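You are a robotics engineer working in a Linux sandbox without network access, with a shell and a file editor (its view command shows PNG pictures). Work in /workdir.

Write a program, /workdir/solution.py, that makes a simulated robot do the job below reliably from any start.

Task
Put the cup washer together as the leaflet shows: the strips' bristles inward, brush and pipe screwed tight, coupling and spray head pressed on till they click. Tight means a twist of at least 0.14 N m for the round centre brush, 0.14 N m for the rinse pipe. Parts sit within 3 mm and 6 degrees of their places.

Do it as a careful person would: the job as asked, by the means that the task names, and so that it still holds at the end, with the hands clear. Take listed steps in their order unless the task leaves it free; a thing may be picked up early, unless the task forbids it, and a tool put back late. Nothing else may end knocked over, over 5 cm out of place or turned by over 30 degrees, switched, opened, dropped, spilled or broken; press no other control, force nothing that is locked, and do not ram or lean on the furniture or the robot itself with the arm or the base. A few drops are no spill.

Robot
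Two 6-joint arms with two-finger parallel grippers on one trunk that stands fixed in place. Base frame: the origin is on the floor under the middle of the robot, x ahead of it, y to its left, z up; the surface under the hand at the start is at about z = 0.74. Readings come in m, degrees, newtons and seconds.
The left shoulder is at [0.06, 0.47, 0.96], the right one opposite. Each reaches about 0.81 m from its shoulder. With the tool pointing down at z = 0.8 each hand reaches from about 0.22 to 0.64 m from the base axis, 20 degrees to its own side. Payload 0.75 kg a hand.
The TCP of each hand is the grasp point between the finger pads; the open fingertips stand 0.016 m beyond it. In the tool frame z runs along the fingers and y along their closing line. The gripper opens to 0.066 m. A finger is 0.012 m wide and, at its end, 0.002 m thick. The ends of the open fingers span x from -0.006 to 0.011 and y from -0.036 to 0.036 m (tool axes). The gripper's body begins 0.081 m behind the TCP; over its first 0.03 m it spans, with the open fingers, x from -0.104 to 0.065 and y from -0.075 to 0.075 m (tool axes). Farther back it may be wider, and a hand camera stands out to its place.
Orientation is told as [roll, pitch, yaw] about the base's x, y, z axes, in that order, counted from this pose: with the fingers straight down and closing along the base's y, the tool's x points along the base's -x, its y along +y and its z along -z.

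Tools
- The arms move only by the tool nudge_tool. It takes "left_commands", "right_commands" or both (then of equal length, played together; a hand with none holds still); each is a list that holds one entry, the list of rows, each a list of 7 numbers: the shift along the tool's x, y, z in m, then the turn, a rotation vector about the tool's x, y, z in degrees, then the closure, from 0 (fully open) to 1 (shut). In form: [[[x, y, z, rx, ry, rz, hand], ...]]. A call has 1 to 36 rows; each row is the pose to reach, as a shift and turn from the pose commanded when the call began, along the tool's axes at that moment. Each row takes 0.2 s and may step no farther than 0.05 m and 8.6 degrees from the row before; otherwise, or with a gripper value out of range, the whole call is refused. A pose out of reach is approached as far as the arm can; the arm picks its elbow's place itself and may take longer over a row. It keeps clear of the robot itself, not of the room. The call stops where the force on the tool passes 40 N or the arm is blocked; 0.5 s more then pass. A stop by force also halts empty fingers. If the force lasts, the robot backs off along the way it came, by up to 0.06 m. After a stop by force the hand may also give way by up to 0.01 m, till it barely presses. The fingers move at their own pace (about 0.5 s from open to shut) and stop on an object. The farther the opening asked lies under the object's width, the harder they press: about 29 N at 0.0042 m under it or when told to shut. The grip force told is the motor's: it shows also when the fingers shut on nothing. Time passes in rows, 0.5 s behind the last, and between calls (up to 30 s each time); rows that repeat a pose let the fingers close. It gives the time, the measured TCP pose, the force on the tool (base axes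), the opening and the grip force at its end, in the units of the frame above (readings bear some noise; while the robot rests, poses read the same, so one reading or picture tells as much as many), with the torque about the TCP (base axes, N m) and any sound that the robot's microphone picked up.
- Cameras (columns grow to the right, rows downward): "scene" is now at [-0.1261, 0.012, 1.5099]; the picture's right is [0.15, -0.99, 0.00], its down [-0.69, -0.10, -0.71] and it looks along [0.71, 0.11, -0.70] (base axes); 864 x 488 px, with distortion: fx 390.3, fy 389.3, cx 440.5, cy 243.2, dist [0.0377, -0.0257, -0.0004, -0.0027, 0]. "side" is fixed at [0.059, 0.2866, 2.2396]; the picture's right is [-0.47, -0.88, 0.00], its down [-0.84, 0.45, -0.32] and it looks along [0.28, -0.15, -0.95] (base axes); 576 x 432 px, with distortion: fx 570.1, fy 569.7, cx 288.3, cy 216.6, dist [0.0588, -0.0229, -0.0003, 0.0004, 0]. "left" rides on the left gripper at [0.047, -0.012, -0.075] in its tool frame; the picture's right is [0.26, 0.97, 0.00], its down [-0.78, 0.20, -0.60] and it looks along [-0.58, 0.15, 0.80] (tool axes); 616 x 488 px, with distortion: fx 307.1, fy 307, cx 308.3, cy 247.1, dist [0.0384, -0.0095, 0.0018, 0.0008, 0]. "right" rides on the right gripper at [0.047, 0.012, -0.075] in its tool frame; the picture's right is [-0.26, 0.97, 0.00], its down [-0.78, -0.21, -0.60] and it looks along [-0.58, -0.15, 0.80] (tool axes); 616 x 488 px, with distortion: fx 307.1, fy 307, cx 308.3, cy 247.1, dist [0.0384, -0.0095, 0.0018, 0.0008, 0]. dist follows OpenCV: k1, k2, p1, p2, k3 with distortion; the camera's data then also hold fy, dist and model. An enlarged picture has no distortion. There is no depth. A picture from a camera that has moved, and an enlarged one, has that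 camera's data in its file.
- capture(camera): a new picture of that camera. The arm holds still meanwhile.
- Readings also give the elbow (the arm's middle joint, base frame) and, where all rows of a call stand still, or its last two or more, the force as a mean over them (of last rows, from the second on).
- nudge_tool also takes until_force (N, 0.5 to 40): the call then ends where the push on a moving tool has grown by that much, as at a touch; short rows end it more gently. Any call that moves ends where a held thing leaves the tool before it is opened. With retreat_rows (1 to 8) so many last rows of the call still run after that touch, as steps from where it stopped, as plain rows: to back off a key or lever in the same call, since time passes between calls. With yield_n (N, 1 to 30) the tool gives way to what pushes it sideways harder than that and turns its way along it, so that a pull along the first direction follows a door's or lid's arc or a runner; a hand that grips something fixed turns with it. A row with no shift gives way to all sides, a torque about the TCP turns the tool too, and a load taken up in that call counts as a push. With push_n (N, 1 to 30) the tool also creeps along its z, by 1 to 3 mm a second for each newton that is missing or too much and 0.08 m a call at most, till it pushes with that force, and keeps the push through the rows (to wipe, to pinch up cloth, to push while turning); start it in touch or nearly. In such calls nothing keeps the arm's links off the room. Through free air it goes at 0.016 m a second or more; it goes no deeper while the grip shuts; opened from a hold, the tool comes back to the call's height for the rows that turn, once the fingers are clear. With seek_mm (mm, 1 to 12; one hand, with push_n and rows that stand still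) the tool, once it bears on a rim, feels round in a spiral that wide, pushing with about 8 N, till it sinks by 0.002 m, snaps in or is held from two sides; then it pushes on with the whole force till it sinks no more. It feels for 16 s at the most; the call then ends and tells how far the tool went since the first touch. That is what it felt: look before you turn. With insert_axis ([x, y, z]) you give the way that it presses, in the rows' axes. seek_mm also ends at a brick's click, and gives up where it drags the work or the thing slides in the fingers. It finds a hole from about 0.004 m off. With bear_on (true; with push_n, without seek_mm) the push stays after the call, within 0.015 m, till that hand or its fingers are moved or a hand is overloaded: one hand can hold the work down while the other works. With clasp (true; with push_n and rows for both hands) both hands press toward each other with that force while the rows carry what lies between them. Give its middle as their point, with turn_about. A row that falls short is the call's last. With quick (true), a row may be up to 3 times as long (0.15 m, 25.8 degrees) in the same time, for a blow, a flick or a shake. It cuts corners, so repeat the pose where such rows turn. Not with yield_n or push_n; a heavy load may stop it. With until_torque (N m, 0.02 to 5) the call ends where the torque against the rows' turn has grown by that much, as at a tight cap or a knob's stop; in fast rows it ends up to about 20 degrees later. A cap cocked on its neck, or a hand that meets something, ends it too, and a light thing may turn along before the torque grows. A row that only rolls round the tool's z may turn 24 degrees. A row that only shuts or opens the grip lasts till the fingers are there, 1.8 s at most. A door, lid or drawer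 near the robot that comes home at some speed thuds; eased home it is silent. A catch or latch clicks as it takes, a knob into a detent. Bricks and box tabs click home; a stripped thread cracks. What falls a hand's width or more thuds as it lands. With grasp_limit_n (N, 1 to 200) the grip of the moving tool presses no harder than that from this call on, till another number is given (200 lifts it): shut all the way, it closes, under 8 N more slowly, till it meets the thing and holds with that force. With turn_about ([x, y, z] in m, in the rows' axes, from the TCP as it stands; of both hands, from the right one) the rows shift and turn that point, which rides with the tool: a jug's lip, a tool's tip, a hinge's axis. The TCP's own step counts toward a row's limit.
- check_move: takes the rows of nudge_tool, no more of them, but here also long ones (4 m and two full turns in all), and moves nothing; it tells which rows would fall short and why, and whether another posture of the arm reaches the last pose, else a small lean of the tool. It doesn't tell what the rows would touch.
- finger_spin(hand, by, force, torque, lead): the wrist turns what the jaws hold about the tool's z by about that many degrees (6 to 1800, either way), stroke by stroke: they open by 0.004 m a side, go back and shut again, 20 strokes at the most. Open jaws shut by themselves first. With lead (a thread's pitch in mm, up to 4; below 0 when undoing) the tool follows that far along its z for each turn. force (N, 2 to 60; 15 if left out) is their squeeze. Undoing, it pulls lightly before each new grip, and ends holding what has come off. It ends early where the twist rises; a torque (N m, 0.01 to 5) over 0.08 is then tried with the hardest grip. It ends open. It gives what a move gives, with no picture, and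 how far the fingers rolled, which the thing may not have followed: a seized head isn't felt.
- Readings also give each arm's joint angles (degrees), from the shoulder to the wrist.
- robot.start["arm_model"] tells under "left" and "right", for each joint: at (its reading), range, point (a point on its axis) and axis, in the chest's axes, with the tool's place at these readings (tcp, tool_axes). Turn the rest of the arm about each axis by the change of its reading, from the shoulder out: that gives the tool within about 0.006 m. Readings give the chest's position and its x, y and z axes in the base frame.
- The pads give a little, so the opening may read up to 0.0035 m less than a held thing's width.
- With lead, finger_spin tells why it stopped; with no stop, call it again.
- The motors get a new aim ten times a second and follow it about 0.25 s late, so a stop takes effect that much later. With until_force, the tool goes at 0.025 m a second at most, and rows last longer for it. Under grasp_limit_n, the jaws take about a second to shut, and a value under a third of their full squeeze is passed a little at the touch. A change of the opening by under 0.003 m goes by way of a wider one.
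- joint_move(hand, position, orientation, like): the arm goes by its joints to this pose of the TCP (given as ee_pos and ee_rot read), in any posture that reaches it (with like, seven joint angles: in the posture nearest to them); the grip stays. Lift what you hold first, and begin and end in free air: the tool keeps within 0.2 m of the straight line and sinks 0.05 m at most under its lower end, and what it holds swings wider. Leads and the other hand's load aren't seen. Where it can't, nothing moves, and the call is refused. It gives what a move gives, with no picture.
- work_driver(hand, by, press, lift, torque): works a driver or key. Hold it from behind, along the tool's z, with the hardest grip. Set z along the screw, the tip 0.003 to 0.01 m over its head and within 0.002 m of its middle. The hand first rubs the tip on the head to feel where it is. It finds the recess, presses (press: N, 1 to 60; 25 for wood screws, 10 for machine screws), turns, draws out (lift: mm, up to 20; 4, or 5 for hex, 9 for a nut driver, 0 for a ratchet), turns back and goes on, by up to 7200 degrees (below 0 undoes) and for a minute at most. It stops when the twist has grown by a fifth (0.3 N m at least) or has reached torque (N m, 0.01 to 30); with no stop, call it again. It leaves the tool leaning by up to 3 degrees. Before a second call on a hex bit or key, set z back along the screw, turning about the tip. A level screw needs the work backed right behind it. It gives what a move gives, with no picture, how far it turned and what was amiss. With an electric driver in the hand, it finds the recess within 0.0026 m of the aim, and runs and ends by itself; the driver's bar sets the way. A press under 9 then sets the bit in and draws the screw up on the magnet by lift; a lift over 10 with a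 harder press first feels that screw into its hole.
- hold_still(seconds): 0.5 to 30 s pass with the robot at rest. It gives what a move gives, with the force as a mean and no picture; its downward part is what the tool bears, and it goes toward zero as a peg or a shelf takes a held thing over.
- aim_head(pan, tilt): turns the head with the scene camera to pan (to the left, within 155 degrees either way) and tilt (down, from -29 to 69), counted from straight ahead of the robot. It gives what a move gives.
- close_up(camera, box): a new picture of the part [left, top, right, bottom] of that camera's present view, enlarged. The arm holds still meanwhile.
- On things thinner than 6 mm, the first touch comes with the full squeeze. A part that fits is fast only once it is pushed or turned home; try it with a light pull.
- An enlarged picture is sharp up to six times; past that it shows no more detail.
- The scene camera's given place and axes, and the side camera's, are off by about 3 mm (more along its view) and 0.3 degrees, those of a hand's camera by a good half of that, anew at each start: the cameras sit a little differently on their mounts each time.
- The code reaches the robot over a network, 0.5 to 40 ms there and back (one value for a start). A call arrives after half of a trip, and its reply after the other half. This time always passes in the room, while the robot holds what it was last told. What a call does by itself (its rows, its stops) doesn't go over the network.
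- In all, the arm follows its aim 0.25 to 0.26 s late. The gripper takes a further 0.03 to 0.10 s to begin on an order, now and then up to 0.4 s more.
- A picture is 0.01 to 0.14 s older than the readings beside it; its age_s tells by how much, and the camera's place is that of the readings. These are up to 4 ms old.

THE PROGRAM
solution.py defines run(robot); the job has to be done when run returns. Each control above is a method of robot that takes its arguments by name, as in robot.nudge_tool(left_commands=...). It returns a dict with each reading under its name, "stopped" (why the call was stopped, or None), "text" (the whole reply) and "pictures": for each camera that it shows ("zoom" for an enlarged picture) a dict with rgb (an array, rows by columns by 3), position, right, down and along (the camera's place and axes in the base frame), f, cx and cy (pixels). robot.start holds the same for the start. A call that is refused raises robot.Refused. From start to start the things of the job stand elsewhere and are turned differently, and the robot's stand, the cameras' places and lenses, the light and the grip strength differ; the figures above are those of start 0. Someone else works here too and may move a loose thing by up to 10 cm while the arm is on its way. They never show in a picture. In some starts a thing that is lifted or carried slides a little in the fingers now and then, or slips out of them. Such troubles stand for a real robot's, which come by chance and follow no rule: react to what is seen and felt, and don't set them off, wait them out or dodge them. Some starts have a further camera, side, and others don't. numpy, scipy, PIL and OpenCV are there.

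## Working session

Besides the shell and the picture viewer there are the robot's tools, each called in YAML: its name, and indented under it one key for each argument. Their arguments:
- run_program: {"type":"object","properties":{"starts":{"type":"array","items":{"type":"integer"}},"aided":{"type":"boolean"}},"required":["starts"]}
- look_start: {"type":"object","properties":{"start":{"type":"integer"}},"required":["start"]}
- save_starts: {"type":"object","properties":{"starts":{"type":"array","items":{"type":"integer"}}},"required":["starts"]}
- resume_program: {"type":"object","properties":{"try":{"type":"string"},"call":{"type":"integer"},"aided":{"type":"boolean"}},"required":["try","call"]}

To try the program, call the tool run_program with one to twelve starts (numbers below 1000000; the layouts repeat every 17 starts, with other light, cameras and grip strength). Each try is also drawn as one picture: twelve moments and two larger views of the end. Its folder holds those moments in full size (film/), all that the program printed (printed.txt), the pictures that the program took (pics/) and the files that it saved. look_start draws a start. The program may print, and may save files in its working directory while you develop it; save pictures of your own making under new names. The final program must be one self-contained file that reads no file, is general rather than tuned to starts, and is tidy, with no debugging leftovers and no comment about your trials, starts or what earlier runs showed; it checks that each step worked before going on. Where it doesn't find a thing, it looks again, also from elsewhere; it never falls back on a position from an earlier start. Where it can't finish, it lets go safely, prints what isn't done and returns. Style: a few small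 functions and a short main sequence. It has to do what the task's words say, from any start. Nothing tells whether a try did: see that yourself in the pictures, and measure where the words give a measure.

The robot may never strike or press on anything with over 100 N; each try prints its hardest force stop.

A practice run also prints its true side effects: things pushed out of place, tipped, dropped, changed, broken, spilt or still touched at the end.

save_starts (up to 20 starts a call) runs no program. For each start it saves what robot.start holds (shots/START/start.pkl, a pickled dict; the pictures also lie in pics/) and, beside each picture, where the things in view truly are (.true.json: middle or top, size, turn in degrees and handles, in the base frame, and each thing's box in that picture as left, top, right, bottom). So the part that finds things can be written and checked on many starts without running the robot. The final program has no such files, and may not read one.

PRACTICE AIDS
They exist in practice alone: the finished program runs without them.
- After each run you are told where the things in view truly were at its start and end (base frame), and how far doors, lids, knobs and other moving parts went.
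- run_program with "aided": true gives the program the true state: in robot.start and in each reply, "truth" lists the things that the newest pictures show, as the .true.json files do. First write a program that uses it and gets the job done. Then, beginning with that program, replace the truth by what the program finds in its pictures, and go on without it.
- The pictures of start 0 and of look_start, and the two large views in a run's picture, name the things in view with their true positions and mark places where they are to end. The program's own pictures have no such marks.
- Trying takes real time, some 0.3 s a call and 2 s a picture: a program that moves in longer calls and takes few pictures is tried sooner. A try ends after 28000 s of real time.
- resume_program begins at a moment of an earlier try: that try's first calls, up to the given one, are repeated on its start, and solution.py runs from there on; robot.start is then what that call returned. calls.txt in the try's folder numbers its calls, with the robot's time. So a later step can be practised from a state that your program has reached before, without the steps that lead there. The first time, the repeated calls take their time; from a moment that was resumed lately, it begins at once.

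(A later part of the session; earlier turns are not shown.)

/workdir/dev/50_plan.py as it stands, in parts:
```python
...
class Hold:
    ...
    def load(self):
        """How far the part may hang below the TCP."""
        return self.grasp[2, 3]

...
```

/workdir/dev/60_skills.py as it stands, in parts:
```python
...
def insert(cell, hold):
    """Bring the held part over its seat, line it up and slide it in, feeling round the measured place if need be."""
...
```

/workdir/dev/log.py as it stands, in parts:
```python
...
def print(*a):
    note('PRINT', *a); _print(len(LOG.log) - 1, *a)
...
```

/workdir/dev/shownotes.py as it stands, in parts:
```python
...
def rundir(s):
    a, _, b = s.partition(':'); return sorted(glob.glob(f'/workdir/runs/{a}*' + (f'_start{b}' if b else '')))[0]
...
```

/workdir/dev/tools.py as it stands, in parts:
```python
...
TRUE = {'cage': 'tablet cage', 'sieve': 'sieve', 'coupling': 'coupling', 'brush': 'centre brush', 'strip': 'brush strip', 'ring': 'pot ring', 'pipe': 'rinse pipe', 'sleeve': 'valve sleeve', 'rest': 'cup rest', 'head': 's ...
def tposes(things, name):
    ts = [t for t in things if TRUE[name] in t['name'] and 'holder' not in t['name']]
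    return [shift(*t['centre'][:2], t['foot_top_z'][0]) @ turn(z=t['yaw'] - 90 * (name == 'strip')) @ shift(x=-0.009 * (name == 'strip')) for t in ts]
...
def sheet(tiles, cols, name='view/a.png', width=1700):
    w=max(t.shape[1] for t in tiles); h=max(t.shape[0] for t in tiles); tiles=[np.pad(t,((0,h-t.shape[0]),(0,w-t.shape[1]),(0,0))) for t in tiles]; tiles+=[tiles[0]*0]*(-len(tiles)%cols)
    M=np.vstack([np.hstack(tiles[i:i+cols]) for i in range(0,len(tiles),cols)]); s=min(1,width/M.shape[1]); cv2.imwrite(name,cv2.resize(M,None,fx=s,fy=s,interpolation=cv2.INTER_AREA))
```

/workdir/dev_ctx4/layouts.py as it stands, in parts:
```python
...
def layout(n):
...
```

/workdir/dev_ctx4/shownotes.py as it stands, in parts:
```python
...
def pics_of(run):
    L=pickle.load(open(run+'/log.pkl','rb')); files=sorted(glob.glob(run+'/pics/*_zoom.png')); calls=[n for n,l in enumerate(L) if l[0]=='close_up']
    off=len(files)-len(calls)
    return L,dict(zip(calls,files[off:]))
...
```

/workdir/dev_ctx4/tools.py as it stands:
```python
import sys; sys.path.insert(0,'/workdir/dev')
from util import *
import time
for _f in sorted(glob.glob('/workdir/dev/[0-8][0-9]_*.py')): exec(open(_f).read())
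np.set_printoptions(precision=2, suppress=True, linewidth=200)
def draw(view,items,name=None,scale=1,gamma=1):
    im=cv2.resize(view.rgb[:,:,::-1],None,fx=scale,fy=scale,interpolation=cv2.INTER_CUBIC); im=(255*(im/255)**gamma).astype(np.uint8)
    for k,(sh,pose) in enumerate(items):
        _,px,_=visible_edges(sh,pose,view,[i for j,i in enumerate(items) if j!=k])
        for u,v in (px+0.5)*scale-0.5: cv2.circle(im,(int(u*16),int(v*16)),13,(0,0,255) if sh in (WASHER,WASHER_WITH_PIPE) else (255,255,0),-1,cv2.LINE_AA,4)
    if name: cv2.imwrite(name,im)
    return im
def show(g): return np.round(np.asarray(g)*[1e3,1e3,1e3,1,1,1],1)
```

```bash
cd /workdir && cat dev/60_skills.py dev/70_fasten.py
```

```text
# ---------------------------------------------------------------- picking up and putting down

def spot(cell, hold, reach):
    """Find the part anew with the hand's camera, within about reach millimetres. Returns how far off it was."""
    part, rig, before = hold.part, cell.rig, hold.part.pose
    if part.done:
        on_washer = inv(rig.washer) @ before
        rig.doubt(0.1 * reach * MM)
        seen = rig.lock(rig.look(hold.arm.side), cell.bodies())
        part.pose = rig.washer @ on_washer
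    else:
        view = rig.look(hold.arm.side, around(part.shape, before, reach * MM + 0.01), least=0.5)
        found = search(part.shape, before, view, *loose_doubt(part, before, reach), cell.solids(part))
        note("spot", view, part.shape, found.pose, found.share, gap(before, found.pose))
        seen = found.share > SEEN
        part.pose = found.pose if seen else None
    if not seen:
        raise Trouble(f"the {part.name} is not where it was seen")
    return norm(((part.pose - before) @ hold.grasp)[:2, 3])


def take(cell, hold, limit=200):
    """Bring the open fingers round the part, guided by the hand's camera, and shut them."""
    arm, part = hold.arm, hold.part
    arm.closure = 1 - (hold.width + GAPE) / OPENING
    top = part.shape.corners(part.pose)[:, 2].max() - apply(part.pose @ hold.grasp, (0.004, 0, 0.016))[2]
    come_over(arm, raised(arm.side, part.pose @ hold.grasp, top + 0.02))
    for reach in (10, 3, 3):
        if spot(cell, hold, reach) < 0.002 and reach < 10:
            break
        arm.settle(raised(arm.side, part.pose @ hold.grasp, min(top + 0.002, 0.05)), 0.002)
    arm.settle(part.pose @ hold.grasp, 0.0016)
    if norm(gap(arm.pose, part.pose @ hold.grasp)[:3]) > 0.004:
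        raise Trouble(f"the fingers do not get round the {part.name}")
    hold.grasp, arm.clicked = inv(part.pose) @ arm.pose, False
    arm.grip(0, limit)
    note("took", arm.side, part.name, arm.width, hold.width)
    if not hold.firm:
        raise Trouble(f"the fingers missed the {part.name}")


def pick(cell, hold):
    arm, part, draw = hold.arm, hold.part, pull(cell, hold.part)
    take(cell, hold)
    arm.hold, hold.origin, part.pose = hold, part.pose, None
    arm.line(raised(arm.side, arm.pose, draw), 0.008)
    rise(arm, hold.load)


def slide(arm, goal):
    """Lower the hand to a pose, giving way sideways, or till what it holds goes no deeper."""
    step, force = 0.008, 0
    while (height := arm.pose[2, 3] - goal[2, 3]) > 0.001 and force < 10:
        goal, step = shift(*(arm.pose - goal)[:2, 3] / 2) @ goal, min(step, height)
        arm.line(shift(z=height - step) @ goal, 0.007, push=-force * UP)
        sunk = height - (arm.pose[2, 3] - goal[2, 3])
        note("slid", round(height * 1e3, 1), round(step * 1e3, 1), force, round(sunk * 1e3, 1))
        force, step = force + 3 * (sunk < step / 2), np.clip(2 * sunk, 0.003, 0.025)


def let_go(hold):
    """Open the fingers without a jolt and draw them off a little."""
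    arm = hold.arm
    arm.relax()
    arm.grip(hold.width + GAPE / 2)
    arm.hold = None
    arm.line(raised(arm.side, arm.pose, 0.025))


def set_down(hold, pose):
    arm, goal = hold.arm, pose @ hold.grasp
    come_over(arm, raised(arm.side, goal, 0.03), hold.load)
    arm.settle(shift(z=0.006 + hold.part.kind.stand * MM) @ goal)
    slide(arm, shift(z=-0.002) @ goal)
    let_go(hold)
    hold.part.pose = pose
    park(arm)


# ---------------------------------------------------------------- putting a part in its seat

def watch(cell, hold):
    """Bring the other hand to where its camera sees the held part and its seat from the side."""
    arm, rig, foot, options = cell.other(hold.arm), cell.rig, hold.pose[:3, 3], []
    lens, held, others = rig.lenses[arm.side], (hold.part.shape, hold.pose), cell.hands(arm.side) + cell.bodies()
    sightline = bearing(foot - (hold.arm.pose @ rig.mounts[hold.arm.side])[:3, 3])
    for aside, distance, tilt in itertools.product(range(-45, 46, 15), (0.28, 0.36), (10, 25, 40)):
        heading = bearing(foot - SHOULDER[arm.side]) + aside
        pose = tool_at((*foot[:2], ALOFT + 0.03), heading, 0) @ shift(x=distance) @ turn(y=-tilt)
        apart = norm(apply(hold.arm.pose, np.outer((0, -0.1, -0.2), UP))[:, None] - apply(pose, np.outer((0, -0.1), UP))).min()
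        if leeway(arm.side, pose) > 3 and apart > 0.24 and pose[0, 3] > 0.16:
            lens.pose = pose @ rig.mounts[arm.side]
            part_edges = visible_edges(*held, lens, [(rig.shape, rig.washer), *others])[0]
            seat_edges = visible_edges(rig.shape, rig.washer, lens, [held, *others])[0]
            seen = np.sqrt(len(part_edges) * (norm(seat_edges - foot) < 0.07).sum())
            options.append((seen * abs(np.sin(np.radians(heading - sightline))) * (1 + tilt / 200) / distance ** 0.5, pose))
    if options:
        arm.follow(swing(arm, max(options, key=lambda option: option[0])[1]))


def refine(cell, part, pose, doubt, pivot, cameras):
    """Fit a part near the washer in one camera after another. Returns its pose and whether any of them saw it."""
    rig, on_washer, seen = cell.rig, inv(cell.rig.washer) @ pose, False
    for name in cameras:
        view = rig.look(name, around(part.shape, rig.washer @ on_washer, 0.05), 0.17 if name == "scene" else 0.25)
        others = cell.hands(name) + cell.bodies(part)
        if rig.lock(view, [(part.shape, rig.washer @ on_washer), *others]):
            found = search(part.shape, rig.washer @ on_washer, view, doubt, pivot, [(rig.shape, rig.washer), *others])
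            note("refine", view, part.shape, found.pose, found.share, gap(rig.washer @ on_washer, found.pose))
            if found.share > SEEN:
                on_washer, doubt, seen = inv(rig.washer) @ found.pose, found.doubt + doubt_of([0.3] * 3 + [0.1] * 3), True
    return rig.washer @ on_washer, seen


def in_fingers(hold, view, hand):
    """Fit the held part in its own hand's view, allowing for more of a slide if it does not fit at once."""
    skew, fits = 3 if hold.part.name == "ring" else 1, []
    for scale in (1, 3):
        doubt = doubt_of([2.5 * scale, 1.5, 2.5 * scale, skew, 2 * scale, 1.5], hand[:3, :3])
        fits.append(search(hold.part.shape, hand @ inv(hold.grasp), view, doubt, hand[:3, 3]))
        if fits[0].share > 0.5:
            break
    found = max(fits, key=lambda result: result.share)
    note("held", view, hold.part.shape, found.pose, found.share, gap(hand @ inv(hold.grasp), found.pose))
    if found.share < SEEN or not hold.firm:
        raise Trouble(f"the {hold.part.name} is not seen in the fingers")
    return found


def sight(cell, hold):
    """Measure the held part against the washer, with the cameras of both hands and of the head. Returns its pose."""
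    arm, part, rig = hold.arm, hold.part, cell.rig
    near = rig.look(arm.side, np.vstack([around(part.shape, shift(z=z) @ hold.pose, 0.04) for z in (0, -0.03)]), least=0.6)
    hand = near.pose @ inv(rig.camera_in_hand(arm.side))
    found = in_fingers(hold, near, hand)
    in_camera, pivot = inv(near.pose) @ found.pose, hand[:3, 3]
    rig.doubt(0.001)
    locked = rig.lock(near, [(part.shape, found.pose), *cell.bodies()])
    camera = inv(rig.washer) @ near.pose
    doubt = 4 * (found.doubt + repivot(near.doubt, pivot - near.pose[:3, 3])) + doubt_of([0.4] * 3 + [0.2] * 3)
    pose, seen = refine(cell, part, near.pose @ in_camera, doubt, pivot, (cell.other(arm).side, "scene"))
    if not (locked or seen):
        raise Trouble("the washer is not where it was seen")
    hold.grasp = inv(pose) @ rig.washer @ camera @ inv(rig.camera_in_hand(arm.side))
    note("=", inv(cell.seat(part)) @ pose)
    return pose


def line_up(cell, hold, height):
    """Hover with the part so high over its seat. Returns the hand's pose that would seat it."""
    for _ in range(5):
        pose = sight(cell, hold)
        seat = cell.seat(hold.part) @ hold.spin
        seated, error = seat @ inv(pose) @ hold.arm.pose, gap(pose, shift(z=height) @ seat)
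        if norm(error[:3]) < 0.004 and norm(error[3:]) < 1.5:
            return seated
        if leeway(hold.arm.side, shift(z=height) @ seated) < -3:
            break
        hold.arm.settle(shift(z=height) @ seated)
    raise Trouble(f"the {hold.part.name} can't be lined up with its seat")


def enter(hold, seated):
    """Lower the part gently into the mouth of its seat. Tells whether it went in."""
    arm, mouth = hold.arm, shift(z=hold.part.kind.mouth * MM) @ seated
    arm.settle(shift(z=0.003) @ mouth, 0.0009, 4)
    arm.line(shift(z=-0.002) @ mouth, 0.002, NO_PUSH)
    for force in (2, 4):
        if arm.pose[2, 3] > mouth[2, 3] - 0.004:
            arm.press(force, 0.002)
    note("entered", gap(mouth, arm.pose))
    return arm.pose[2, 3] < mouth[2, 3] - 0.0035


def in_channel(cell, hold):
    """Whether a strip that has gone down a little is in its channel, and not beside it."""
    error = inv(cell.seat(hold.part)) @ sight(cell, hold)
    return norm(error[:2, 3]) < 0.004


def insert(cell, hold):
    """Bring the held part over its seat, line it up and slide it in, feeling round the measured place if need be."""
    arm, part = hold.arm, hold.part
    hover = (part.kind.mouth + part.kind.shaft + 5) * MM
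    come_over(arm, raised(arm.side, cell.seat(part) @ hold.spin @ hold.grasp, hover + 0.02), hold.load)
    watch(cell, hold)
    for attempt in range(15):
        if attempt % 3 == 0:
            aim = line_up(cell, hold, hover)
        seated = shift(*0.0006 * np.sqrt(max(attempt - 1, 0)) * turn(z=137.5 * attempt)[:3, 0]) @ aim
        if part.kind.shaft:
            arm.settle(shift(z=hover) @ seated)
        if enter(hold, seated) and (part.name != "strip" or in_channel(cell, hold)):
            return slide(arm, seated)
        arm.line(shift(z=hover) @ seated, push=NO_PUSH)
    raise Trouble(f"the {part.name} does not go in")


def misfit(cell, part, seat):
    """How far the part is from a pose in the washer's frame, as a share of what is allowed."""
    error = inv(cell.rig.washer @ seat) @ part.pose
    turned = abs(wrap(bearing(error[:3, 0]), 360 / part.kind.folds)) * (part.kind.folds < 24)
    point = part.kind.tips * MM * UP
    return max(norm(apply(error, point) - point) / 0.003, np.degrees(np.arccos(min(error[2, 2], 1))) / 5, turned / 5)


def inspect(cell, part, seat, cameras):
    """Measure a part that was let go, and tell whether it sits at this pose in the washer's frame."""
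    cell.rig.doubt(0.001)
    pose = cell.rig.washer @ seat
    doubt = doubt_of([2, 2, 4, 3, 3, 4 * (part.kind.folds < 24)])
    pose, seen = refine(cell, part, pose, doubt, part.shape.corners(pose).mean(0), cameras)
    part.pose = pose if seen else None
    note("inspected", inv(cell.rig.washer @ seat) @ pose, seen and round(misfit(cell, part, seat), 2))
    return seen and misfit(cell, part, seat) < 1


# ---------------------------------------------------------------- pressing and screwing

CLICKING, THREADED = ("coupling", "head"), ("brush", "pipe")
TWIST = 0.28  # N m at which the fingers are to slip on a tight part
ROLL = 150


def press_home(hold):
    """Press the held part down, harder each time, till it clicks or the hand strays. Tells whether it clicked."""
    arm, start = hold.arm, hold.arm.pose
    for force in (8, 13, 18, 23):
        strayed = gap(start, arm.pose)
        if arm.clicked or norm(strayed[:2]) > 0.004 or norm(strayed[3:]) > 3:
            break
        arm.press(force)
        note("pressed", force, gap(start, arm.pose), arm.clicked)
    return arm.clicked


def holds_fast(hold):
    """Try the held part with a light pull."""
    arm = hold.arm
    arm.relax()
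    start = arm.pose
    arm.press(-5, -0.002)
    fast = arm.pose[2, 3] - start[2, 3] < 0.003
    note("pulled", gap(start, arm.pose))
    slide(arm, start)
    return fast


def click(cell, part):
    """Take a seated part afresh, as upright as may be, and press it on."""
    hold = hold_to_move(cell, part)
    if not hold:
        raise Trouble(f"the {part.name} is out of reach")
    take(cell, hold)
    part.seated = press_home(hold) or holds_fast(hold)
    let_go(hold)
    if not part.seated:
        raise Trouble(f"the {part.name} does not click")


def hold_upright(cell, part):
    """A hold along a seated part's axis, with the wrist rolled back for a long stroke."""
    side, grasp = nearest_side(part.pose[:3, 3]), pinch(part.kind.tips * MM * UP, 0, 0) @ shift(x=0.003)
    start = forward(side, np.r_[inverse(side, part.pose @ grasp)[:5], -ROLL])
    if norm(gap(start, part.pose @ grasp)[:3]) > 0.001 or leeway(side, shift(z=0.01) @ start) < 0:
        raise Trouble(f"the {part.name} is out of reach for screwing")
    part.pose = start @ inv(grasp)
    return Hold(cell.arms[side], part, grasp, part.kind.width * MM, np.eye(4))


def screw(cell, part):
    """Turn a seated part by strokes of the wrist till two in a row meet its stop, and see that it has gone down."""
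    hold = hold_upright(cell, part)
    arm, squeeze, stops = hold.arm, 2 * TWIST / hold.width, []
    take(cell, hold, squeeze)
    start = arm.pose
    while True:
        arm.send([np.r_[arm.aim[:5], ROLL]], until_torque=0.1)
        note("stroke", round(arm.read[5]), gap(start, arm.pose)[:3] * 1e3, arm.width, arm.reply[arm.side + "_moment"], bool(arm.reply["stopped"]))
        stops.append(bool(arm.reply["stopped"]))
        if stops[-2:] == [True, True] or len(stops) == 8:
            break
        arm.grip(hold.width + GAPE / 2)
        arm.follow([inverse(arm.side, start)])
        if norm(gap(arm.pose, start)[:3]) > 0.0015:
            arm.settle(start, 0.0015)
        arm.grip(0, squeeze)
    let_go(hold)
    if not inspect(cell, part, shift(z=-part.kind.home * MM) @ part.seat, (arm.side, "scene")):
        raise Trouble(f"the {part.name} is not screwed down")
    park(arm)
    arm.reset(arm.home)


def tighten_nut(cell):
    """The pipe is too thin for a firm twist: turn it by its nut till the fingers slip."""
    nut = cell.fixture("nut")
    motion = twist(np.r_[0, 0, 0, 0, 0, -30], nut.pose[:3, 3])
    hold = hold_to_move(cell, nut, motion)
    note("nut", hold is not None)
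    if hold:
        take(cell, hold, 2 * TWIST / hold.width)
        hold.arm.line(twist(np.r_[0, 0, 0, 0, 0, -30], nut.pose[:3, 3]) @ hold.arm.pose, push=NO_PUSH)
        note("turned", hold.arm.reply[hold.arm.side + "_moment"])
        let_go(hold)


def fasten(cell, part):
    park_both(cell)
    part.pose = cell.seat(part)
    if part.name in THREADED:
        screw(cell, part)
    else:
        click(cell, part)
    if part.name == "pipe":
        tighten_nut(cell)
```

```bash
cd /workdir && cat dev/75_tow.py dev/90_main.py
```

```text
# ---------------------------------------------------------------- sliding the washer within reach

SPANS = {  # how far a seat may be from the shoulder that brings its part, and from the nearer shoulder
    "cage": (1, 0.65), "sieve": (1, 0.65), "coupling": (1, 0.61), "brush": (0.68, 0.555), "strip": (0.52, 1),
    "ring": (0.6, 1), "pipe": (0.63, 0.555), "sleeve": (1, 0.585), "rest": (1, 0.585), "head": (1, 0.585),
}
SLACK = 0.012
HALF_PLATE = 0.148 + 0.08j
DRAG_CENTRE, GYRATION = -0.01, 0.11  # of the friction under the washer
WAYS = 0.02 * np.exp(2j * np.pi * np.arange(24) / 24)
OUTLINE = np.concatenate([np.linspace(a, b, 7, endpoint=False) for a, b in itertools.pairwise(
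    (HALF_PLATE, -HALF_PLATE.conjugate(), -HALF_PLATE, HALF_PLATE.conjugate(), HALF_PLATE))])


def flat(point):
    """A point of the table as a complex number; a place of the washer is two such, its origin and its x axis."""
    return point[..., 0] + 1j * point[..., 1]


def plate_gap(origin, axis, points):
    local = (points - origin) / axis
    return np.hypot((abs(local.real) - HALF_PLATE.real).clip(0), (abs(local.imag) - HALF_PLATE.imag).clip(0))


def span(origin, axis, part, side):
    """How far a part's seat is from a shoulder, and somewhat farther if the pot stands between them."""
    seat, pot = flat(part.seat[:3, 3]), complex(*POT) * MM
    way = (flat(SHOULDER[side]) - origin) / axis - seat
    if abs(seat - pot) < 0.06:
        return abs(way + seat - pot)
    return abs(way) + 0.08 * np.clip(2 * np.cos(np.angle(way / (pot - seat))) - 0.8, 0, 1)


def overreach(part, origin, axis):
    """By how much places of the washer put a part's seat too far from the shoulders, or the pot too near the part."""
    spans, (bring, work) = {side: span(origin, axis, part, side) for side in SHOULDER}, SPANS[part.name]
    over = np.minimum(*spans.values()) - work
    if part.pose is not None and not part.seated:
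        side, place = nearest_side(part.pose[:3, 3]), flat(part.pose[:3, 3])
        way = flat(SHOULDER[side]) - place
        wrist = place + way / abs(way) * np.clip(abs(way) - 0.56, 0, 0.13)
        crowding = 0.12 - abs(origin + axis * complex(*POT) * MM - wrist) - bool(part.kind.stand)
        over = np.maximum(np.maximum(over, crowding), spans[side] - bring)
    return over


def hardship(cell, origin, axis):
    """How badly places of the washer suit the next step and, less so, the later ones."""
    steps = {part.name: part for part in cell.parts if not part.done}.values()
    overs = [(overreach(part, origin, axis) + cell.caution * (k == 0)).clip(0) for k, part in enumerate(steps)]
    return sum((2 * over + 0.25 * (over > SLACK / 2)) * (1 if k else 4) for k, over in enumerate(overs))


@dataclass
class Tow:
    """A series of pulls on the washer."""
    score: float
    effort: float
    trail: list  # the washer's places along the way
    legs: list  # the hitch of each pull and the place where it ends
    struck: np.ndarray  # which of the loose parts stand in the way


def room_at(cell, points):
    rows, columns = (((axis - first) / PITCH).round().astype(int).clip(0, size - 1) for axis, first, size in
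                     zip((points.real, points.imag), GRID[0, 0], GRID.shape))
    return cell.room[rows, columns]


def pulls(origin, axis, hitch):
    """The places, step by step, of the washer as it trails a hitch that is pulled in each of the ways."""
    places = [(origin + 0 * WAYS, axis + 0 * WAYS)]
    for _ in range(6):
        origin, axis = places[-1]
        lever = axis * (hitch - DRAG_CENTRE)
        turned = axis * np.exp(1j * (lever.conj() * WAYS).imag / (GYRATION ** 2 + abs(lever) ** 2))
        places.append((origin + WAYS + (axis - turned) * hitch, turned))
    return np.swapaxes(places, 0, 1)


def longer_tows(cell, tow, hitch, parts):
    """The tows that add one pull by this hitch."""
    origins, axes = pulls(*tow.trail[-1], flat(hitch.seat[:3, 3]))
    room = room_at(cell, origins[..., None] + axes[..., None] * OUTLINE)
    reach = np.min([np.maximum.accumulate(span(origins, axes, hitch, side)) for side in SHOULDER], 0)
    able = np.logical_and.accumulate((room >= np.minimum(room[0] - 0.003, 0.018).clip(min(room[0].min(), 0.008))).all(-1)) & (reach < 0.7)
    gaps = plate_gap(origins[..., None], axes[..., None], flat(np.array([part.pose[:3, 3] for part in parts]).reshape(-1, 3)))
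    needs = np.minimum(np.array([part.radius + 0.022 for part in parts]), gaps[0] - 0.002)
    struck = np.logical_or.accumulate(gaps < needs) | tow.struck
    efforts = tow.effort + 0.08 + 0.02 * np.arange(len(origins))[:, None] + (reach - 0.6).clip(0)
    scores = efforts + struck @ np.array([5 if part.kind.stand else 0.1 + part.radius for part in parts]) + hardship(cell, origins, axes)
    for step, way in np.argwhere(able[1:]) + (1, 0):
        trail = list(zip(origins[1:step + 1, way], axes[1:step + 1, way]))
        yield Tow(scores[step, way], efforts[step, way], tow.trail + trail, tow.legs + [(hitch, trail[-1])], struck[step, way])


def hitches(cell):
    """What the washer can be pulled by, with the parts that are on it by now."""
    seated, done = {part.name for part in cell.parts if part.seated}, {part.name for part in cell.parts if part.done}
    usable = {"socket": True, "boss": "pipe" not in seated, "nipple": "coupling" not in seated, "coupling": "coupling" in done}
    return [cell.fixture(name) for name in usable if usable[name]]


def washer_place(cell):
    return flat(cell.rig.washer[:3, 3]), flat(cell.rig.washer[:3, 0])


def plan_tow(cell, parts, barred):
    """The best tow, by a beam search; it does not begin with a barred hitch, and has no legs if none is worth it."""
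    place = washer_place(cell)
    best = Tow(hardship(cell, *place), 0, [place], [], np.zeros(len(parts), bool))
    beam, usable = [best], hitches(cell)
    for _ in range(8):
        tows = [longer for tow in beam if tow.effort + 0.1 < best.score for hitch in usable
                if tow.legs or hitch.name not in barred for longer in longer_tows(cell, tow, hitch, parts)]
        distinct = {}
        for tow in sorted(tows, key=lambda tow: tow.score):
            origin, axis = tow.trail[-1]
            distinct.setdefault((round(origin.real / 0.03), round(origin.imag / 0.03), round(np.angle(axis) / 0.2)), tow)
        beam = list(distinct.values())[:80]
        best = min([best, *beam[:1]], key=lambda tow: tow.score)
    return best


def drag(arm, motion):
    """Lead the hand through a level motion in short stretches, pulling as hard as it takes to keep up."""
    start = arm.pose
    way = gap(start, motion @ start)
    count, force = int(norm(way[:3]) / 0.021) + 1, 8 * unit(way[:3])
    for stretch in range(1, count + 4):
        goal = twist(way * min(stretch / count, 1), start[:3, 3]) @ start
        arm.line(goal, 0.007, force + 2 * UP)
        short = (goal - arm.pose)[:3, 3] * (1, 1, 0)
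        note("dragged", gap(goal, arm.pose), force, arm.width)
        if stretch >= count and short @ unit(way[:3]) < 0.005 or arm.width < 0.005:
            return
        force = force + 250 * short
        force *= min(25 / norm(force), 1)


def tow_by(cell, hitch, place):
    """Slide the washer to a place by a hitch. Tells whether a hand could take hold of it for that."""
    origin, axis = place
    goal = shift(origin.real, origin.imag, cell.rig.washer[2, 3]) @ turn(z=np.angle(axis, deg=True))
    motion = goal @ inv(cell.rig.washer)
    hold = hold_to_move(cell, hitch, motion)
    if hold:
        take(cell, hold)
        drag(hold.arm, motion)
        cell.rig.place_washer(goal)
        let_go(hold)
        park(hold.arm)
        find_washer(cell)
        note("towed", gap(goal, cell.rig.washer))
    return bool(hold)


def free_places(cell, part, resting, trail):
    """Poses for a part on the open table, clear of the washer's trail, that suit both its taker and its mounter."""
    corners = part.shape.corners(resting)
    middle, spots = flat(corners.mean(0)), flat(GRID[::3, ::3]).ravel()
    radius = abs(flat(corners) - middle).max()
    gaps = [room_at(cell, spots) + 0.008, *(plate_gap(*place, spots) for place in trail)]
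    gaps += [abs(spots[:, None] - flat(other.shape.corners(other.pose))).min(1) for other in cell.loose()
             if other is not part and other.pose is not None]
    spare, (origin, axis) = np.min(gaps, 0) - radius - 0.028, trail[-1]
    mounter = min(SHOULDER, key=lambda side: span(origin, axis, part, side))
    taker, mounter = (abs(spots - flat(SHOULDER[side])) for side in (nearest_side(part.pose[:3, 3]), mounter))
    cost = 2 * (taker - 0.56).clip(0) + 4 * (mounter - 0.55).clip(0) - 2 * spare.clip(None, 0.03)
    cost = np.where((spare > 0) & (np.minimum(taker, mounter) > 0.27), cost + 0.3 * abs(spots - flat(part.pose[:3, 3])), np.inf)
    for _ in range(5):
        if cost.min() < np.inf:
            best = spots[cost.argmin()]
            cost[abs(spots - best) < 0.05] = np.inf
            yield shift((best - middle).real, (best - middle).imag, TABLE) @ resting


def move_aside(cell, part, trail):
    """Put a loose part out of the way and handier, upright or else with its top toward the robot. Tells whether a hand could."""
    outward = bearing(part.pose[:3, 3] - SHOULDER[nearest_side(part.pose[:3, 3])])
    lying = [turn(z=outward + 180 * (pose[0, 2] > 0)) @ pose for pose, *_ in restings(part, True)[1:]]
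    for resting in [np.eye(4)] * (part.name not in ("strip", "brush")) + lying[:1] * int(part.lying):
        for goal in free_places(cell, part, resting, trail):
            if hold := hold_to_carry(cell, part, goal):
                note("aside", part.name, hold.arm.side, goal[:2, 3])
                pick(cell, hold)
                set_down(hold, goal @ hold.spin)
                return True
    return False


def bring_near(cell, part):
    """Slide the washer till the hands can reach a part's seat, first clearing loose parts out of its way."""
    barred = set()
    for _ in range(16):
        if overreach(part, *washer_place(cell)) + cell.caution < SLACK:
            return
        parts = [loose for loose in cell.loose() if loose.pose is not None]
        tow = plan_tow(cell, parts, barred)
        note("plan", round(tow.score, 2), [hitch.name for hitch, _ in tow.legs], len(tow.trail), [p.name for p, s in zip(parts, tow.struck) if s])
        if not tow.legs:
            return
        if tow.struck.any():
            if not move_aside(cell, parts[tow.struck.argmax()], tow.trail):
                raise Trouble("a part is in the washer's way")
        elif tow_by(cell, *tow.legs[0]):
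            barred.clear()
        else:
            barred.add(tow.legs[0][0].name)


# ---------------------------------------------------------------- the job

ATTEMPTS = 5


def share_out_strips(cell):
    """Give each loose strip the channel that lets the arm do all of them most easily."""
    strips = [part for part in cell.loose() if part.name == "strip" and part.pose is not None]

    def ease(strip, seat):
        side, grasps = nearest_side(strip.pose[:3, 3]), np.array([grasp for grasp, *_ in strip.grasps()])
        ends = (strip.pose, shift(z=0.035) @ strip.pose, cell.rig.washer @ seat, shift(z=0.135) @ cell.rig.washer @ seat)
        return np.min([leeway(side, end @ grasps) for end in ends], 0).max()

    seats = [strip.seat for strip in strips]
    table = np.array([[ease(strip, seat) for seat in seats] for strip in strips])
    order = max(itertools.permutations(range(len(strips))), key=lambda order: sorted(table[range(len(strips)), order]))
    for strip, channel in zip(strips, order):
        strip.seat = seats[channel]


def fetch(cell, part):
    """Pick a part up so that the same hand can seat it; where none can, set it down handier or bring the washer nearer."""
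    if part.pose is None:
        raise Trouble(f"the {part.name} is not seen")
    cell.caution = 0.0
    for attempt in range(5):
        bring_near(cell, part)
        if part.name == "strip":
            share_out_strips(cell)
        if hold := hold_to_carry(cell, part, cell.seat(part), (part.kind.mouth + part.kind.shaft + 12) * MM):
            note("hold", part.name, hold.arm.side, round(np.degrees(np.arccos(-hold.grasp[2, 2]))), hold.width)
            pick(cell, hold)
            return hold
        if attempt % 2 or not move_aside(cell, part, [washer_place(cell)]):
            cell.caution += 0.02
    raise Trouble(f"no hand can bring the {part.name} to its seat")


def seat(cell, part):
    """Put a part in its seat, press it on if it is one that clicks, and see that it stays there."""
    hold, clicked = cell.held() or fetch(cell, part), False
    try:
        insert(cell, hold)
        clicked = part.name in CLICKING and press_home(hold)
    except Trouble:
        if hold.firm or norm((hold.pose - cell.seat(part))[:2, 3]) > 0.01:
            raise
    let_go(hold)
    cameras = (hold.arm.side, cell.other(hold.arm).side, "scene")
    if not clicked and not inspect(cell, part, part.seat @ hold.spin, cameras):
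        raise Trouble(f"the {part.name} does not sit in its place")
    part.seated, part.done = True, clicked or not part.kind.home


def mount(cell, part):
    """One step of the leaflet."""
    note("STEP", part.name)
    find_washer(cell)
    if not part.seated:
        seat(cell, part)
    if not part.done:
        fasten(cell, part)
    park_both(cell)
    part.seat, part.done = shift(z=-part.kind.home * MM) @ part.seat, True
    if part.name == "pipe":
        cell.rig.shape = WASHER_WITH_PIPE


def clear_hands(cell, keep=lambda part: False):
    """Take both hands home; a part that is still held goes back where it came from, unless it is to be kept."""
    for arm in cell.arms.values():
        arm.relax()
        if not (arm.hold and arm.hold.firm):
            arm.hold = None
            arm.grip(max(arm.width + GAPE / 2, 0.02) if arm.closure == 1 else arm.width)
    park_both(cell)
    hold = cell.held()
    if hold and not keep(hold.part):
        set_down(hold, hold.origin)
    for arm in cell.arms.values():
        arm.reset(shift(z=0.04 * bool(arm.hold)) @ arm.home)


def set_up(cell):
    """Find the washer, calibrate both arms on it and find the parts."""
    for arm in cell.arms.values():
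        arm.reset(arm.home)
    find_washer(cell)
    for arm in cell.arms.values():
        lookout(cell, arm, cell.rig.washer[:3, 3])
    survey(cell)


def persist(cell, step, *arguments):
    """Do a step; after any trouble clear the hands, look round and try again. Tells whether it was done."""
    for attempt in range(ATTEMPTS):
        try:
            if attempt:
                clear_hands(cell, keep=lambda part: part.kind.stand and part in arguments)
                survey(cell, fallen=True)
            step(cell, *arguments)
            return True
        except (Trouble, cell.robot.Refused) as trouble:
            print("Trouble:", trouble)
    return False


def run(robot):
    cell = Cell(robot)
    if persist(cell, set_up) and all(persist(cell, mount, part) for part in cell.parts):
        print("The cup washer is put together.")
        return
    try:
        clear_hands(cell)
    except (Trouble, robot.Refused) as trouble:
        print("The hands could not be cleared:", trouble)
    print("Not done:", ", ".join(part.name for part in cell.parts if not part.done))
```

```bash
cd /workdir && cat dev/t_survey.py dev/log.py dev/tools.py dev/shownotes.py dev/d.sh dev/build.sh; ls runs | tail -12; ls runs/019_start53
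```

```text
# t_survey.py RUN:START ... : re-run the first survey on the logged tiles; prints errors, draws room
from shownotes import *
import tools
def resurvey(spec, verbose=True):
    run = rundir(spec); L, files = pics_of(run); N = pickle.load(open(run + '/notes.pkl', 'rb'))
    ns = sorted({x['n'] for x in N if x['tag'] == 'guess'})[:2]; start = int(run.split('start')[-1])
    cell = Cell(Stub(start % 17)); cell.rig.state = L[ns[0]][2]['rig']; views = []
    for n in ns:
        v = view_of([x for x in N if x['n'] == n][0], files); views.append((v, likeness(v)))
    things = {(t['name'], tuple(t['centre'])): t for l in L[:ns[1] + 1] for t in l[2].get('truth') or []}.values(); G = []
    tools.note = lambda tag, *a: G.append(a); out = []
    for name in MARKS:
        for part in [p for p in cell.parts if p.name == name]:
            G.clear(); place_found(part, detect(cell, part, views, False)); T = tposes(things, name)
            err = lambda pose: min([norm((pose - t)[:2, 3]) * 1e3 for t in T], default=999)
            good = [g for g in G if err(g[2]) < 15]; bad = [g for g in G if err(g[2]) >= 15]; key = lambda g: g[-1]
            f = lambda gs: '-' if not gs else '%.2f(%.2f,%.2f)' % (lambda g: (g[-1], g[3], g[5]))(max(gs, key=key))
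            out.append(f"{name[:3]} {'NONE' if part.pose is None else 'ok' if err(part.pose) < 15 else 'WRONG%.2f,%.2f' % tuple(part.pose[:2, 3])} {f(good)}/{f(bad)}")
    cell.room = measure_room(cell, views)
    if verbose: print(spec, '|'.join(out))
    return cell, views
if __name__ == '__main__':
    tiles = []
    for spec in sys.argv[1:]:
        cell, views = resurvey(spec)
        top = np.zeros((*GRID.shape[:2], 3), np.uint8); fine = cv2.resize(GRID, None, fx=2.8, fy=2.8); top = np.zeros((*fine.shape[:2], 3), np.uint8)
        for v, m in views:
            px = v.project(fine); top[v.frames(px)] = sample(v.rgb, px)[v.frames(px)]
        top[cv2.resize(cell.room, fine.shape[1::-1], interpolation=cv2.INTER_NEAREST) == 0, 1] += 70
        tiles.append(np.ascontiguousarray(top[::-1, ::-1, ::-1]))
    sheet(tiles, 2)


import pickle, time, traceback
class Log:
    def __init__(self, robot):
        self.robot, self.start, self.Refused, self.log, self.t = robot, robot.start, robot.Refused, [], 0
        self.add('start', {}, robot.start)
    def add(self, name, kw, r):
        d = {k: v for k, v in r.items() if k != 'pictures'}
        d['pictures'] = {c: {k: v for k, v in p.items() if k != 'rgb'} for c, p in (r.get('pictures') or {}).items()}
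        self.t = r.get('t', self.t)
        if 'CELL' in globals(): d['rig'] = CELL.rig.state.copy(); d['bias'] = {s: a.bias.copy() for s, a in CELL.arms.items()}
        self.log.append((name, kw, d))
        if r.get('stopped') and 'until_torque' not in kw: note('STOPPED', r['stopped'])
        if 'heard' in r.get('text', ''): note('HEARD', r['text'][r['text'].index('heard'):][:40].split('\n')[0])
    def __getattr__(self, name):
        def call(**kw):
            r = getattr(self.robot, name)(**kw)
            self.add(name, kw, r)
            return r
        return call
    def save(self):
        pickle.dump(self.log, open('log.pkl', 'wb')); pickle.dump(NOTES, open('notes.pkl', 'wb')); open('detail.txt', 'w').write('\n'.join(LINES) + '\n')
np.set_printoptions(precision=2, suppress=True, linewidth=200, formatter={'float': lambda x: f'{x:.3g}' if abs(x) < 100 else f'{x:.0f}'})
NOTES, LINES = [], []
def fmt(x):
    if isinstance(x, np.ndarray) and x.shape == (6,): return str(np.round(x * [1e3, 1e3, 1e3, 1, 1, 1], 1))
    if isinstance(x, np.ndarray) and x.shape == (4, 4): return f'{np.round(1e3 * x[:3, 3], 1)} lean {np.degrees(x[:2, 2]).round(1)} yaw {bearing(x[:3, 0]):.0f}'
    return f'{x:.3g}' if isinstance(x, float) else str(x)
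def note(tag, *a):
    n = len(LOG.log) - 1
    if a and isinstance(a[0], View):
        view, shape, pose, share = a[:4]
        name = {id(v): k for k, v in {**SHAPES, 'washer': WASHER, 'washer+': WASHER_WITH_PIPE}.items()}.get(id(shape), '?')
        NOTES.append(dict(tag=tag, n=view.n, name=name, cam=view.pose, pose=pose, share=share, camera=view.name, width=view.opening, hand=view.hand and view.hand[1], extra=a[4:]))
        if tag == 'guess': return
        a = (view.name[0], name, f'{share:.2f}', *a[4:])
    LINES.append(f'{n} t{LOG.t:.0f} {tag} ' + ' '.join(map(fmt, a)))
    if tag == 'STEP': LOG.save()
_look, _Cell, _run, _print = Rig.look, Cell, run, print
def look(self, name, *a, **k):
    view = _look(self, name, *a, **k)
    view.n, view.opening = len(LOG.log) - 1, self.arms[name].width if name in self.arms else None
    return view
Rig.look = look
def Cell(robot):
    global CELL
    CELL = _Cell(robot)
    return CELL
def print(*a):
    note('PRINT', *a); _print(len(LOG.log) - 1, *a)
def run(robot):
    global LOG
    LOG = Log(robot); t0 = time.process_time()
    try: globals().get('experiment', _run)(LOG)
    except Exception: _print(traceback.format_exc()[-900:]); note('CRASH', traceback.format_exc())
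    finally: note('END', f'cpu {time.process_time() - t0:.0f}'); LOG.save()
import sys; sys.path.insert(0,'/workdir/dev')
from util import *
import time
def note(*a): pass
for _f in sorted(glob.glob('/workdir/dev/[0-9][0-9]_*.py')): exec(compile(open(_f).read(), _f, 'exec'))
np.set_printoptions(precision=2, suppress=True, linewidth=200)
def draw(view,items,name=None,scale=1,gamma=1):
    im=cv2.resize(view.rgb[:,:,::-1],None,fx=scale,fy=scale,interpolation=cv2.INTER_CUBIC); im=(255*(im/255)**gamma).astype(np.uint8)
    for k,(sh,pose) in enumerate(items):
        _,px,_=visible_edges(sh,pose,view,[i for j,i in enumerate(items) if j!=k])
        for u,v in (px+0.5)*scale-0.5: cv2.circle(im,(int(u*16),int(v*16)),13,(0,0,255) if sh in (WASHER,WASHER_WITH_PIPE) else (255,255,0),-1,cv2.LINE_AA,4)
    if name: cv2.imwrite(name,im)
    return im
def show(g): return np.round(np.asarray(g)*[1e3,1e3,1e3,1,1,1],1)
from layouts import layout
TRUE = {'cage': 'tablet cage', 'sieve': 'sieve', 'coupling': 'coupling', 'brush': 'centre brush', 'strip': 'brush strip', 'ring': 'pot ring', 'pipe': 'rinse pipe', 'sleeve': 'valve sleeve', 'rest': 'cup rest', 'head': 'spray head'}
def tposes(things, name):
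    ts = [t for t in things if TRUE[name] in t['name'] and 'holder' not in t['name']]
    return [shift(*t['centre'][:2], t['foot_top_z'][0]) @ turn(z=t['yaw'] - 90 * (name == 'strip')) @ shift(x=-0.009 * (name == 'strip')) for t in ts]
def twasher(things):
    W = [t for t in things if 'cup washer' in t['name']][0]; return shift(*W['centre'][:2], TABLE) @ turn(z=W['yaw'])
def undist(p):
    K = np.array([[p['f'], 0, p['cx']], [0, p.get('fy', p['f']), p['cy']], [0, 0, 1]]); K2 = K.copy(); K2[1, 1] = p['f']
    return dict(p, rgb=cv2.undistort(p['rgb'], K, np.array(p['dist']), None, K2)) if p.get('dist') else p
class Stub:
    def __init__(self, n): self.start = pickle.load(open(f'/workdir/shots/{n}/start.pkl', 'rb'))
def pics_of(run):
    L=pickle.load(open(run+'/log.pkl','rb')); files=sorted(glob.glob(run+'/pics/*_zoom.png')); calls=[n for n,l in enumerate(L) if l[0]=='close_up']
    off=len(files)-len(calls)
    return L,dict(zip(calls,files[off:]))
def sheet(tiles, cols, name='view/a.png', width=1700):
    w=max(t.shape[1] for t in tiles); h=max(t.shape[0] for t in tiles); tiles=[np.pad(t,((0,h-t.shape[0]),(0,w-t.shape[1]),(0,0))) for t in tiles]; tiles+=[tiles[0]*0]*(-len(tiles)%cols)
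    M=np.vstack([np.hstack(tiles[i:i+cols]) for i in range(0,len(tiles),cols)]); s=min(1,width/M.shape[1]); cv2.imwrite(name,cv2.resize(M,None,fx=s,fy=s,interpolation=cv2.INTER_AREA))
# shownotes.py run cols n1 n2 ... : overlays of the fits noted for the pictures of those calls -> view/a.png
from tools import *
ALL = {**SHAPES, 'washer': WASHER, 'washer+': WASHER_WITH_PIPE}
def rundir(s):
    a, _, b = s.partition(':'); return sorted(glob.glob(f'/workdir/runs/{a}*' + (f'_start{b}' if b else '')))[0]
def view_of(nt, files):
    v = View(load(files[nt['n']])); v.pose = nt['cam']; v.name = nt['camera']
    if nt['hand'] is not None: v.hand = hand_shape(nt['width']), nt['hand']
    return v
if __name__ == '__main__':
    run = rundir(sys.argv[1]); cols = int(sys.argv[2]); L, files = pics_of(run); N = pickle.load(open(run + '/notes.pkl', 'rb')); tiles = []
    for arg in sys.argv[3:]:
        n = int(arg.rstrip('r')); nts = [x for x in N if x['n'] == n and x['tag'] != 'guess']
        if nts and not arg.endswith('r'):
            v = view_of(nts[0], files); im = draw(v, [(ALL[x['name']], v.pose @ inv(x['cam']) @ x['pose']) for x in nts])
        else: im = cv2.imread(files[n])
        im = cv2.resize(im, (int(im.shape[1] * 488 / im.shape[0]), 488))[:, :864]; cv2.putText(im, str(n), (5, 18), 0, 0.6, (0, 255, 255), 2); tiles.append(im)
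    sheet(tiles, cols)
#!/bin/bash
# d.sh run start from to [extra grep -v pattern]
awk -v a=$3 -v b=$4 '$1>=a && $1<=b' /workdir/runs/$1*_start$2/detail.txt | grep -v "${5:- lock }" | cut -c1-150
#!/bin/bash
# build.sh final | dev [experiment.py]
cd /workdir
if [ "$1" = final ]; then cat dev/[0-9][0-9]_*.py | grep -v '^ *note(' > solution.py; else cat dev/[0-9][0-9]_*.py dev/log.py $2 > solution.py; fi
python3 dev/names.py && python3 -c "import solution" && wc -l solution.py
013_start1
013_start9
014_start1
014_start9
015_start9
017_start33
018_start38
019_start52
019_start53
019_start58
019_start60
019_start66
calls.txt
detail.txt
film
film.png
log.pkl
notes.pkl
pics
printed.txt
solution.py
```

```bash
cd /workdir && export OMP_NUM_THREADS=1 OPENBLAS_NUM_THREADS=1 && cat > /tmp/t1.py <<'EOF'
import sys; sys.path.insert(0,'/workdir/dev')
from shownotes import *
tiles=[]
for spec in ('019:53','019:58'):
    run = rundir(spec); L, files = pics_of(run); N = pickle.load(open(run + '/notes.pkl', 'rb'))
    ns = sorted({x['n'] for x in N if x['tag'] == 'guess'})[:2]
    for n in ns: tiles.append(cv2.imread(files[n]))
sheet(tiles,2)
import json
for n in range(17):
    lay=layout(n)
    th = lay if isinstance(lay,list) else lay
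    try:
        print(n, ' '.join(f"{k[:3]}({p[0,3]:.2f},{p[1,3]:.2f})" for k in TRUE for p in tposes(th,k)[:1]))
    except Exception as e: print(n, type(lay), e); break
EOF
python3 /tmp/t1.py; cat dev/layouts.py
```

```text
0 cag(0.43,-0.04) sie(0.40,-0.09) cou(0.29,0.20) bru(0.55,-0.07) str(0.66,0.47) rin(0.41,0.35) pip(0.51,-0.15) sle(0.38,-0.31) res(0.37,-0.21) hea(0.28,-0.10)
1 cag(0.32,0.19) sie(0.31,-0.13) cou(0.30,0.05) bru(0.51,-0.31) str(0.62,0.34) rin(0.47,0.21) pip(0.54,-0.40) sle(0.28,-0.21) res(0.33,-0.33) hea(0.57,-0.17)
2 cag(0.28,0.06) sie(0.38,-0.18) cou(0.40,0.16) bru(0.63,-0.23) str(0.48,0.40) rin(0.34,0.28) pip(0.66,-0.31) sle(0.61,-0.41) res(0.39,-0.29) hea(0.40,-0.04)
3 cag(0.36,-0.16) sie(0.38,0.00) cou(0.34,0.11) bru(0.45,-0.27) str(0.62,0.39) rin(0.38,0.30) pip(0.44,-0.36) sle(0.32,0.17) res(0.28,-0.33) hea(0.28,-0.12)
4 cag(0.37,-0.35) sie(0.59,-0.19) cou(0.34,-0.02) bru(0.56,-0.28) str(0.52,0.37) rin(0.35,0.30) pip(0.57,-0.37) sle(0.61,-0.03) res(0.42,-0.23) hea(0.67,-0.29)
5 cag(0.70,0.16) sie(0.34,-0.03) cou(0.36,0.03) bru(0.66,-0.22) str(0.63,0.43) rin(0.43,0.40) pip(0.63,-0.31) sle(0.64,-0.10) res(0.41,-0.21) hea(0.37,0.09)
6 cag(0.36,0.02) sie(0.30,0.04) cou(0.30,0.22) bru(0.57,-0.24) str(0.60,0.39) rin(0.41,0.26) pip(0.57,-0.33) sle(0.30,-0.13) res(0.45,-0.37) hea(0.39,-0.15)
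7 cag(0.54,-0.17) sie(0.28,0.06) cou(0.27,-0.20) bru(0.65,-0.20) str(0.59,0.38) rin(0.44,0.27) pip(0.63,-0.29) sle(0.44,-0.18) res(0.36,-0.31) hea(0.52,-0.29)
8 cag(0.35,0.16) sie(0.60,0.19) cou(0.34,0.03) bru(0.56,-0.13) str(0.58,0.50) rin(0.40,0.48) pip(0.51,-0.21) sle(0.29,-0.22) res(0.37,-0.10) hea(0.28,-0.09)
9 cag(0.60,0.06) sie(0.29,0.02) cou(0.29,0.18) bru(0.48,-0.21) str(0.47,0.43) rin(0.33,0.32) pip(0.48,-0.30) sle(0.38,-0.31) res(0.34,-0.17) hea(0.32,-0.29)
10 cag(0.51,-0.11) sie(0.41,-0.20) cou(0.43,0.14) bru(0.66,-0.11) str(0.60,0.42) rin(0.44,0.34) pip(0.60,-0.18) sle(0.74,-0.25) res(0.42,-0.30) hea(0.56,-0.29)
11 cag(0.40,-0.22) sie(0.29,0.20) cou(0.35,0.23) bru(0.60,-0.12) str(0.62,0.40) rin(0.44,0.35) pip(0.62,-0.21) sle(0.31,-0.05) res(0.34,-0.32) hea(0.48,-0.11)
12 cag(0.43,-0.13) sie(0.29,-0.29) cou(0.47,0.17) bru(0.61,-0.27) str(0.64,0.40) rin(0.37,0.32) pip(0.56,-0.34) sle(0.33,0.08) res(0.38,-0.38) hea(0.54,-0.14)
13 cag(0.33,-0.11) sie(0.29,-0.31) cou(0.38,-0.22) bru(0.64,-0.25) str(0.56,0.38) rin(0.36,0.36) pip(0.65,-0.34) sle(0.64,-0.43) res(0.49,-0.24) hea(0.28,-0.22)
14 cag(0.35,-0.03) sie(0.30,-0.12) cou(0.34,0.10) bru(0.54,-0.23) str(0.64,0.45) rin(0.38,0.35) pip(0.55,-0.32) sle(0.51,-0.13) res(0.37,-0.27) hea(0.45,-0.20)
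15 cag(0.43,-0.06) sie(0.38,-0.10) cou(0.30,0.14) bru(0.61,-0.15) str(0.67,0.38) rin(0.43,0.29) pip(0.58,-0.23) sle(0.46,-0.27) res(0.32,-0.35) hea(0.41,-0.25)
16 cag(0.59,0.20) sie(0.29,-0.03) cou(0.32,0.18) bru(0.43,-0.13) str(0.56,0.46) rin(0.39,0.41) pip(0.46,-0.21) sle(0.58,-0.09) res(0.30,-0.15) hea(0.30,-0.28)
import json, glob, numpy as np
NAMES={'blue cup washer':'washer','grey pot ring':'ring','orange tablet cage':'cage','drain sieve':'sieve','brass hose coupling':'coupling','round centre brush':'brush','rinse pipe':'pipe','white valve sleeve':'sleeve','green cup rest':'rest','yellow spray head':'head','brush strip':'strip','peg holder':'holder'}
def layout(n):
    seen=[]
    for f in sorted(glob.glob(f'/workdir/shots/{n}/pics/*.true.json')):
        d=json.load(open(f)); d=d if isinstance(d,list) else d.get('things',d)
        for t in d:
            c=t.get('centre') or t.get('top')
            if c and not any(s['name']==t['name'] and np.allclose(s.get('centre') or s.get('top'),c,atol=2e-3) for s in seen): seen.append(t)
    return seen
```

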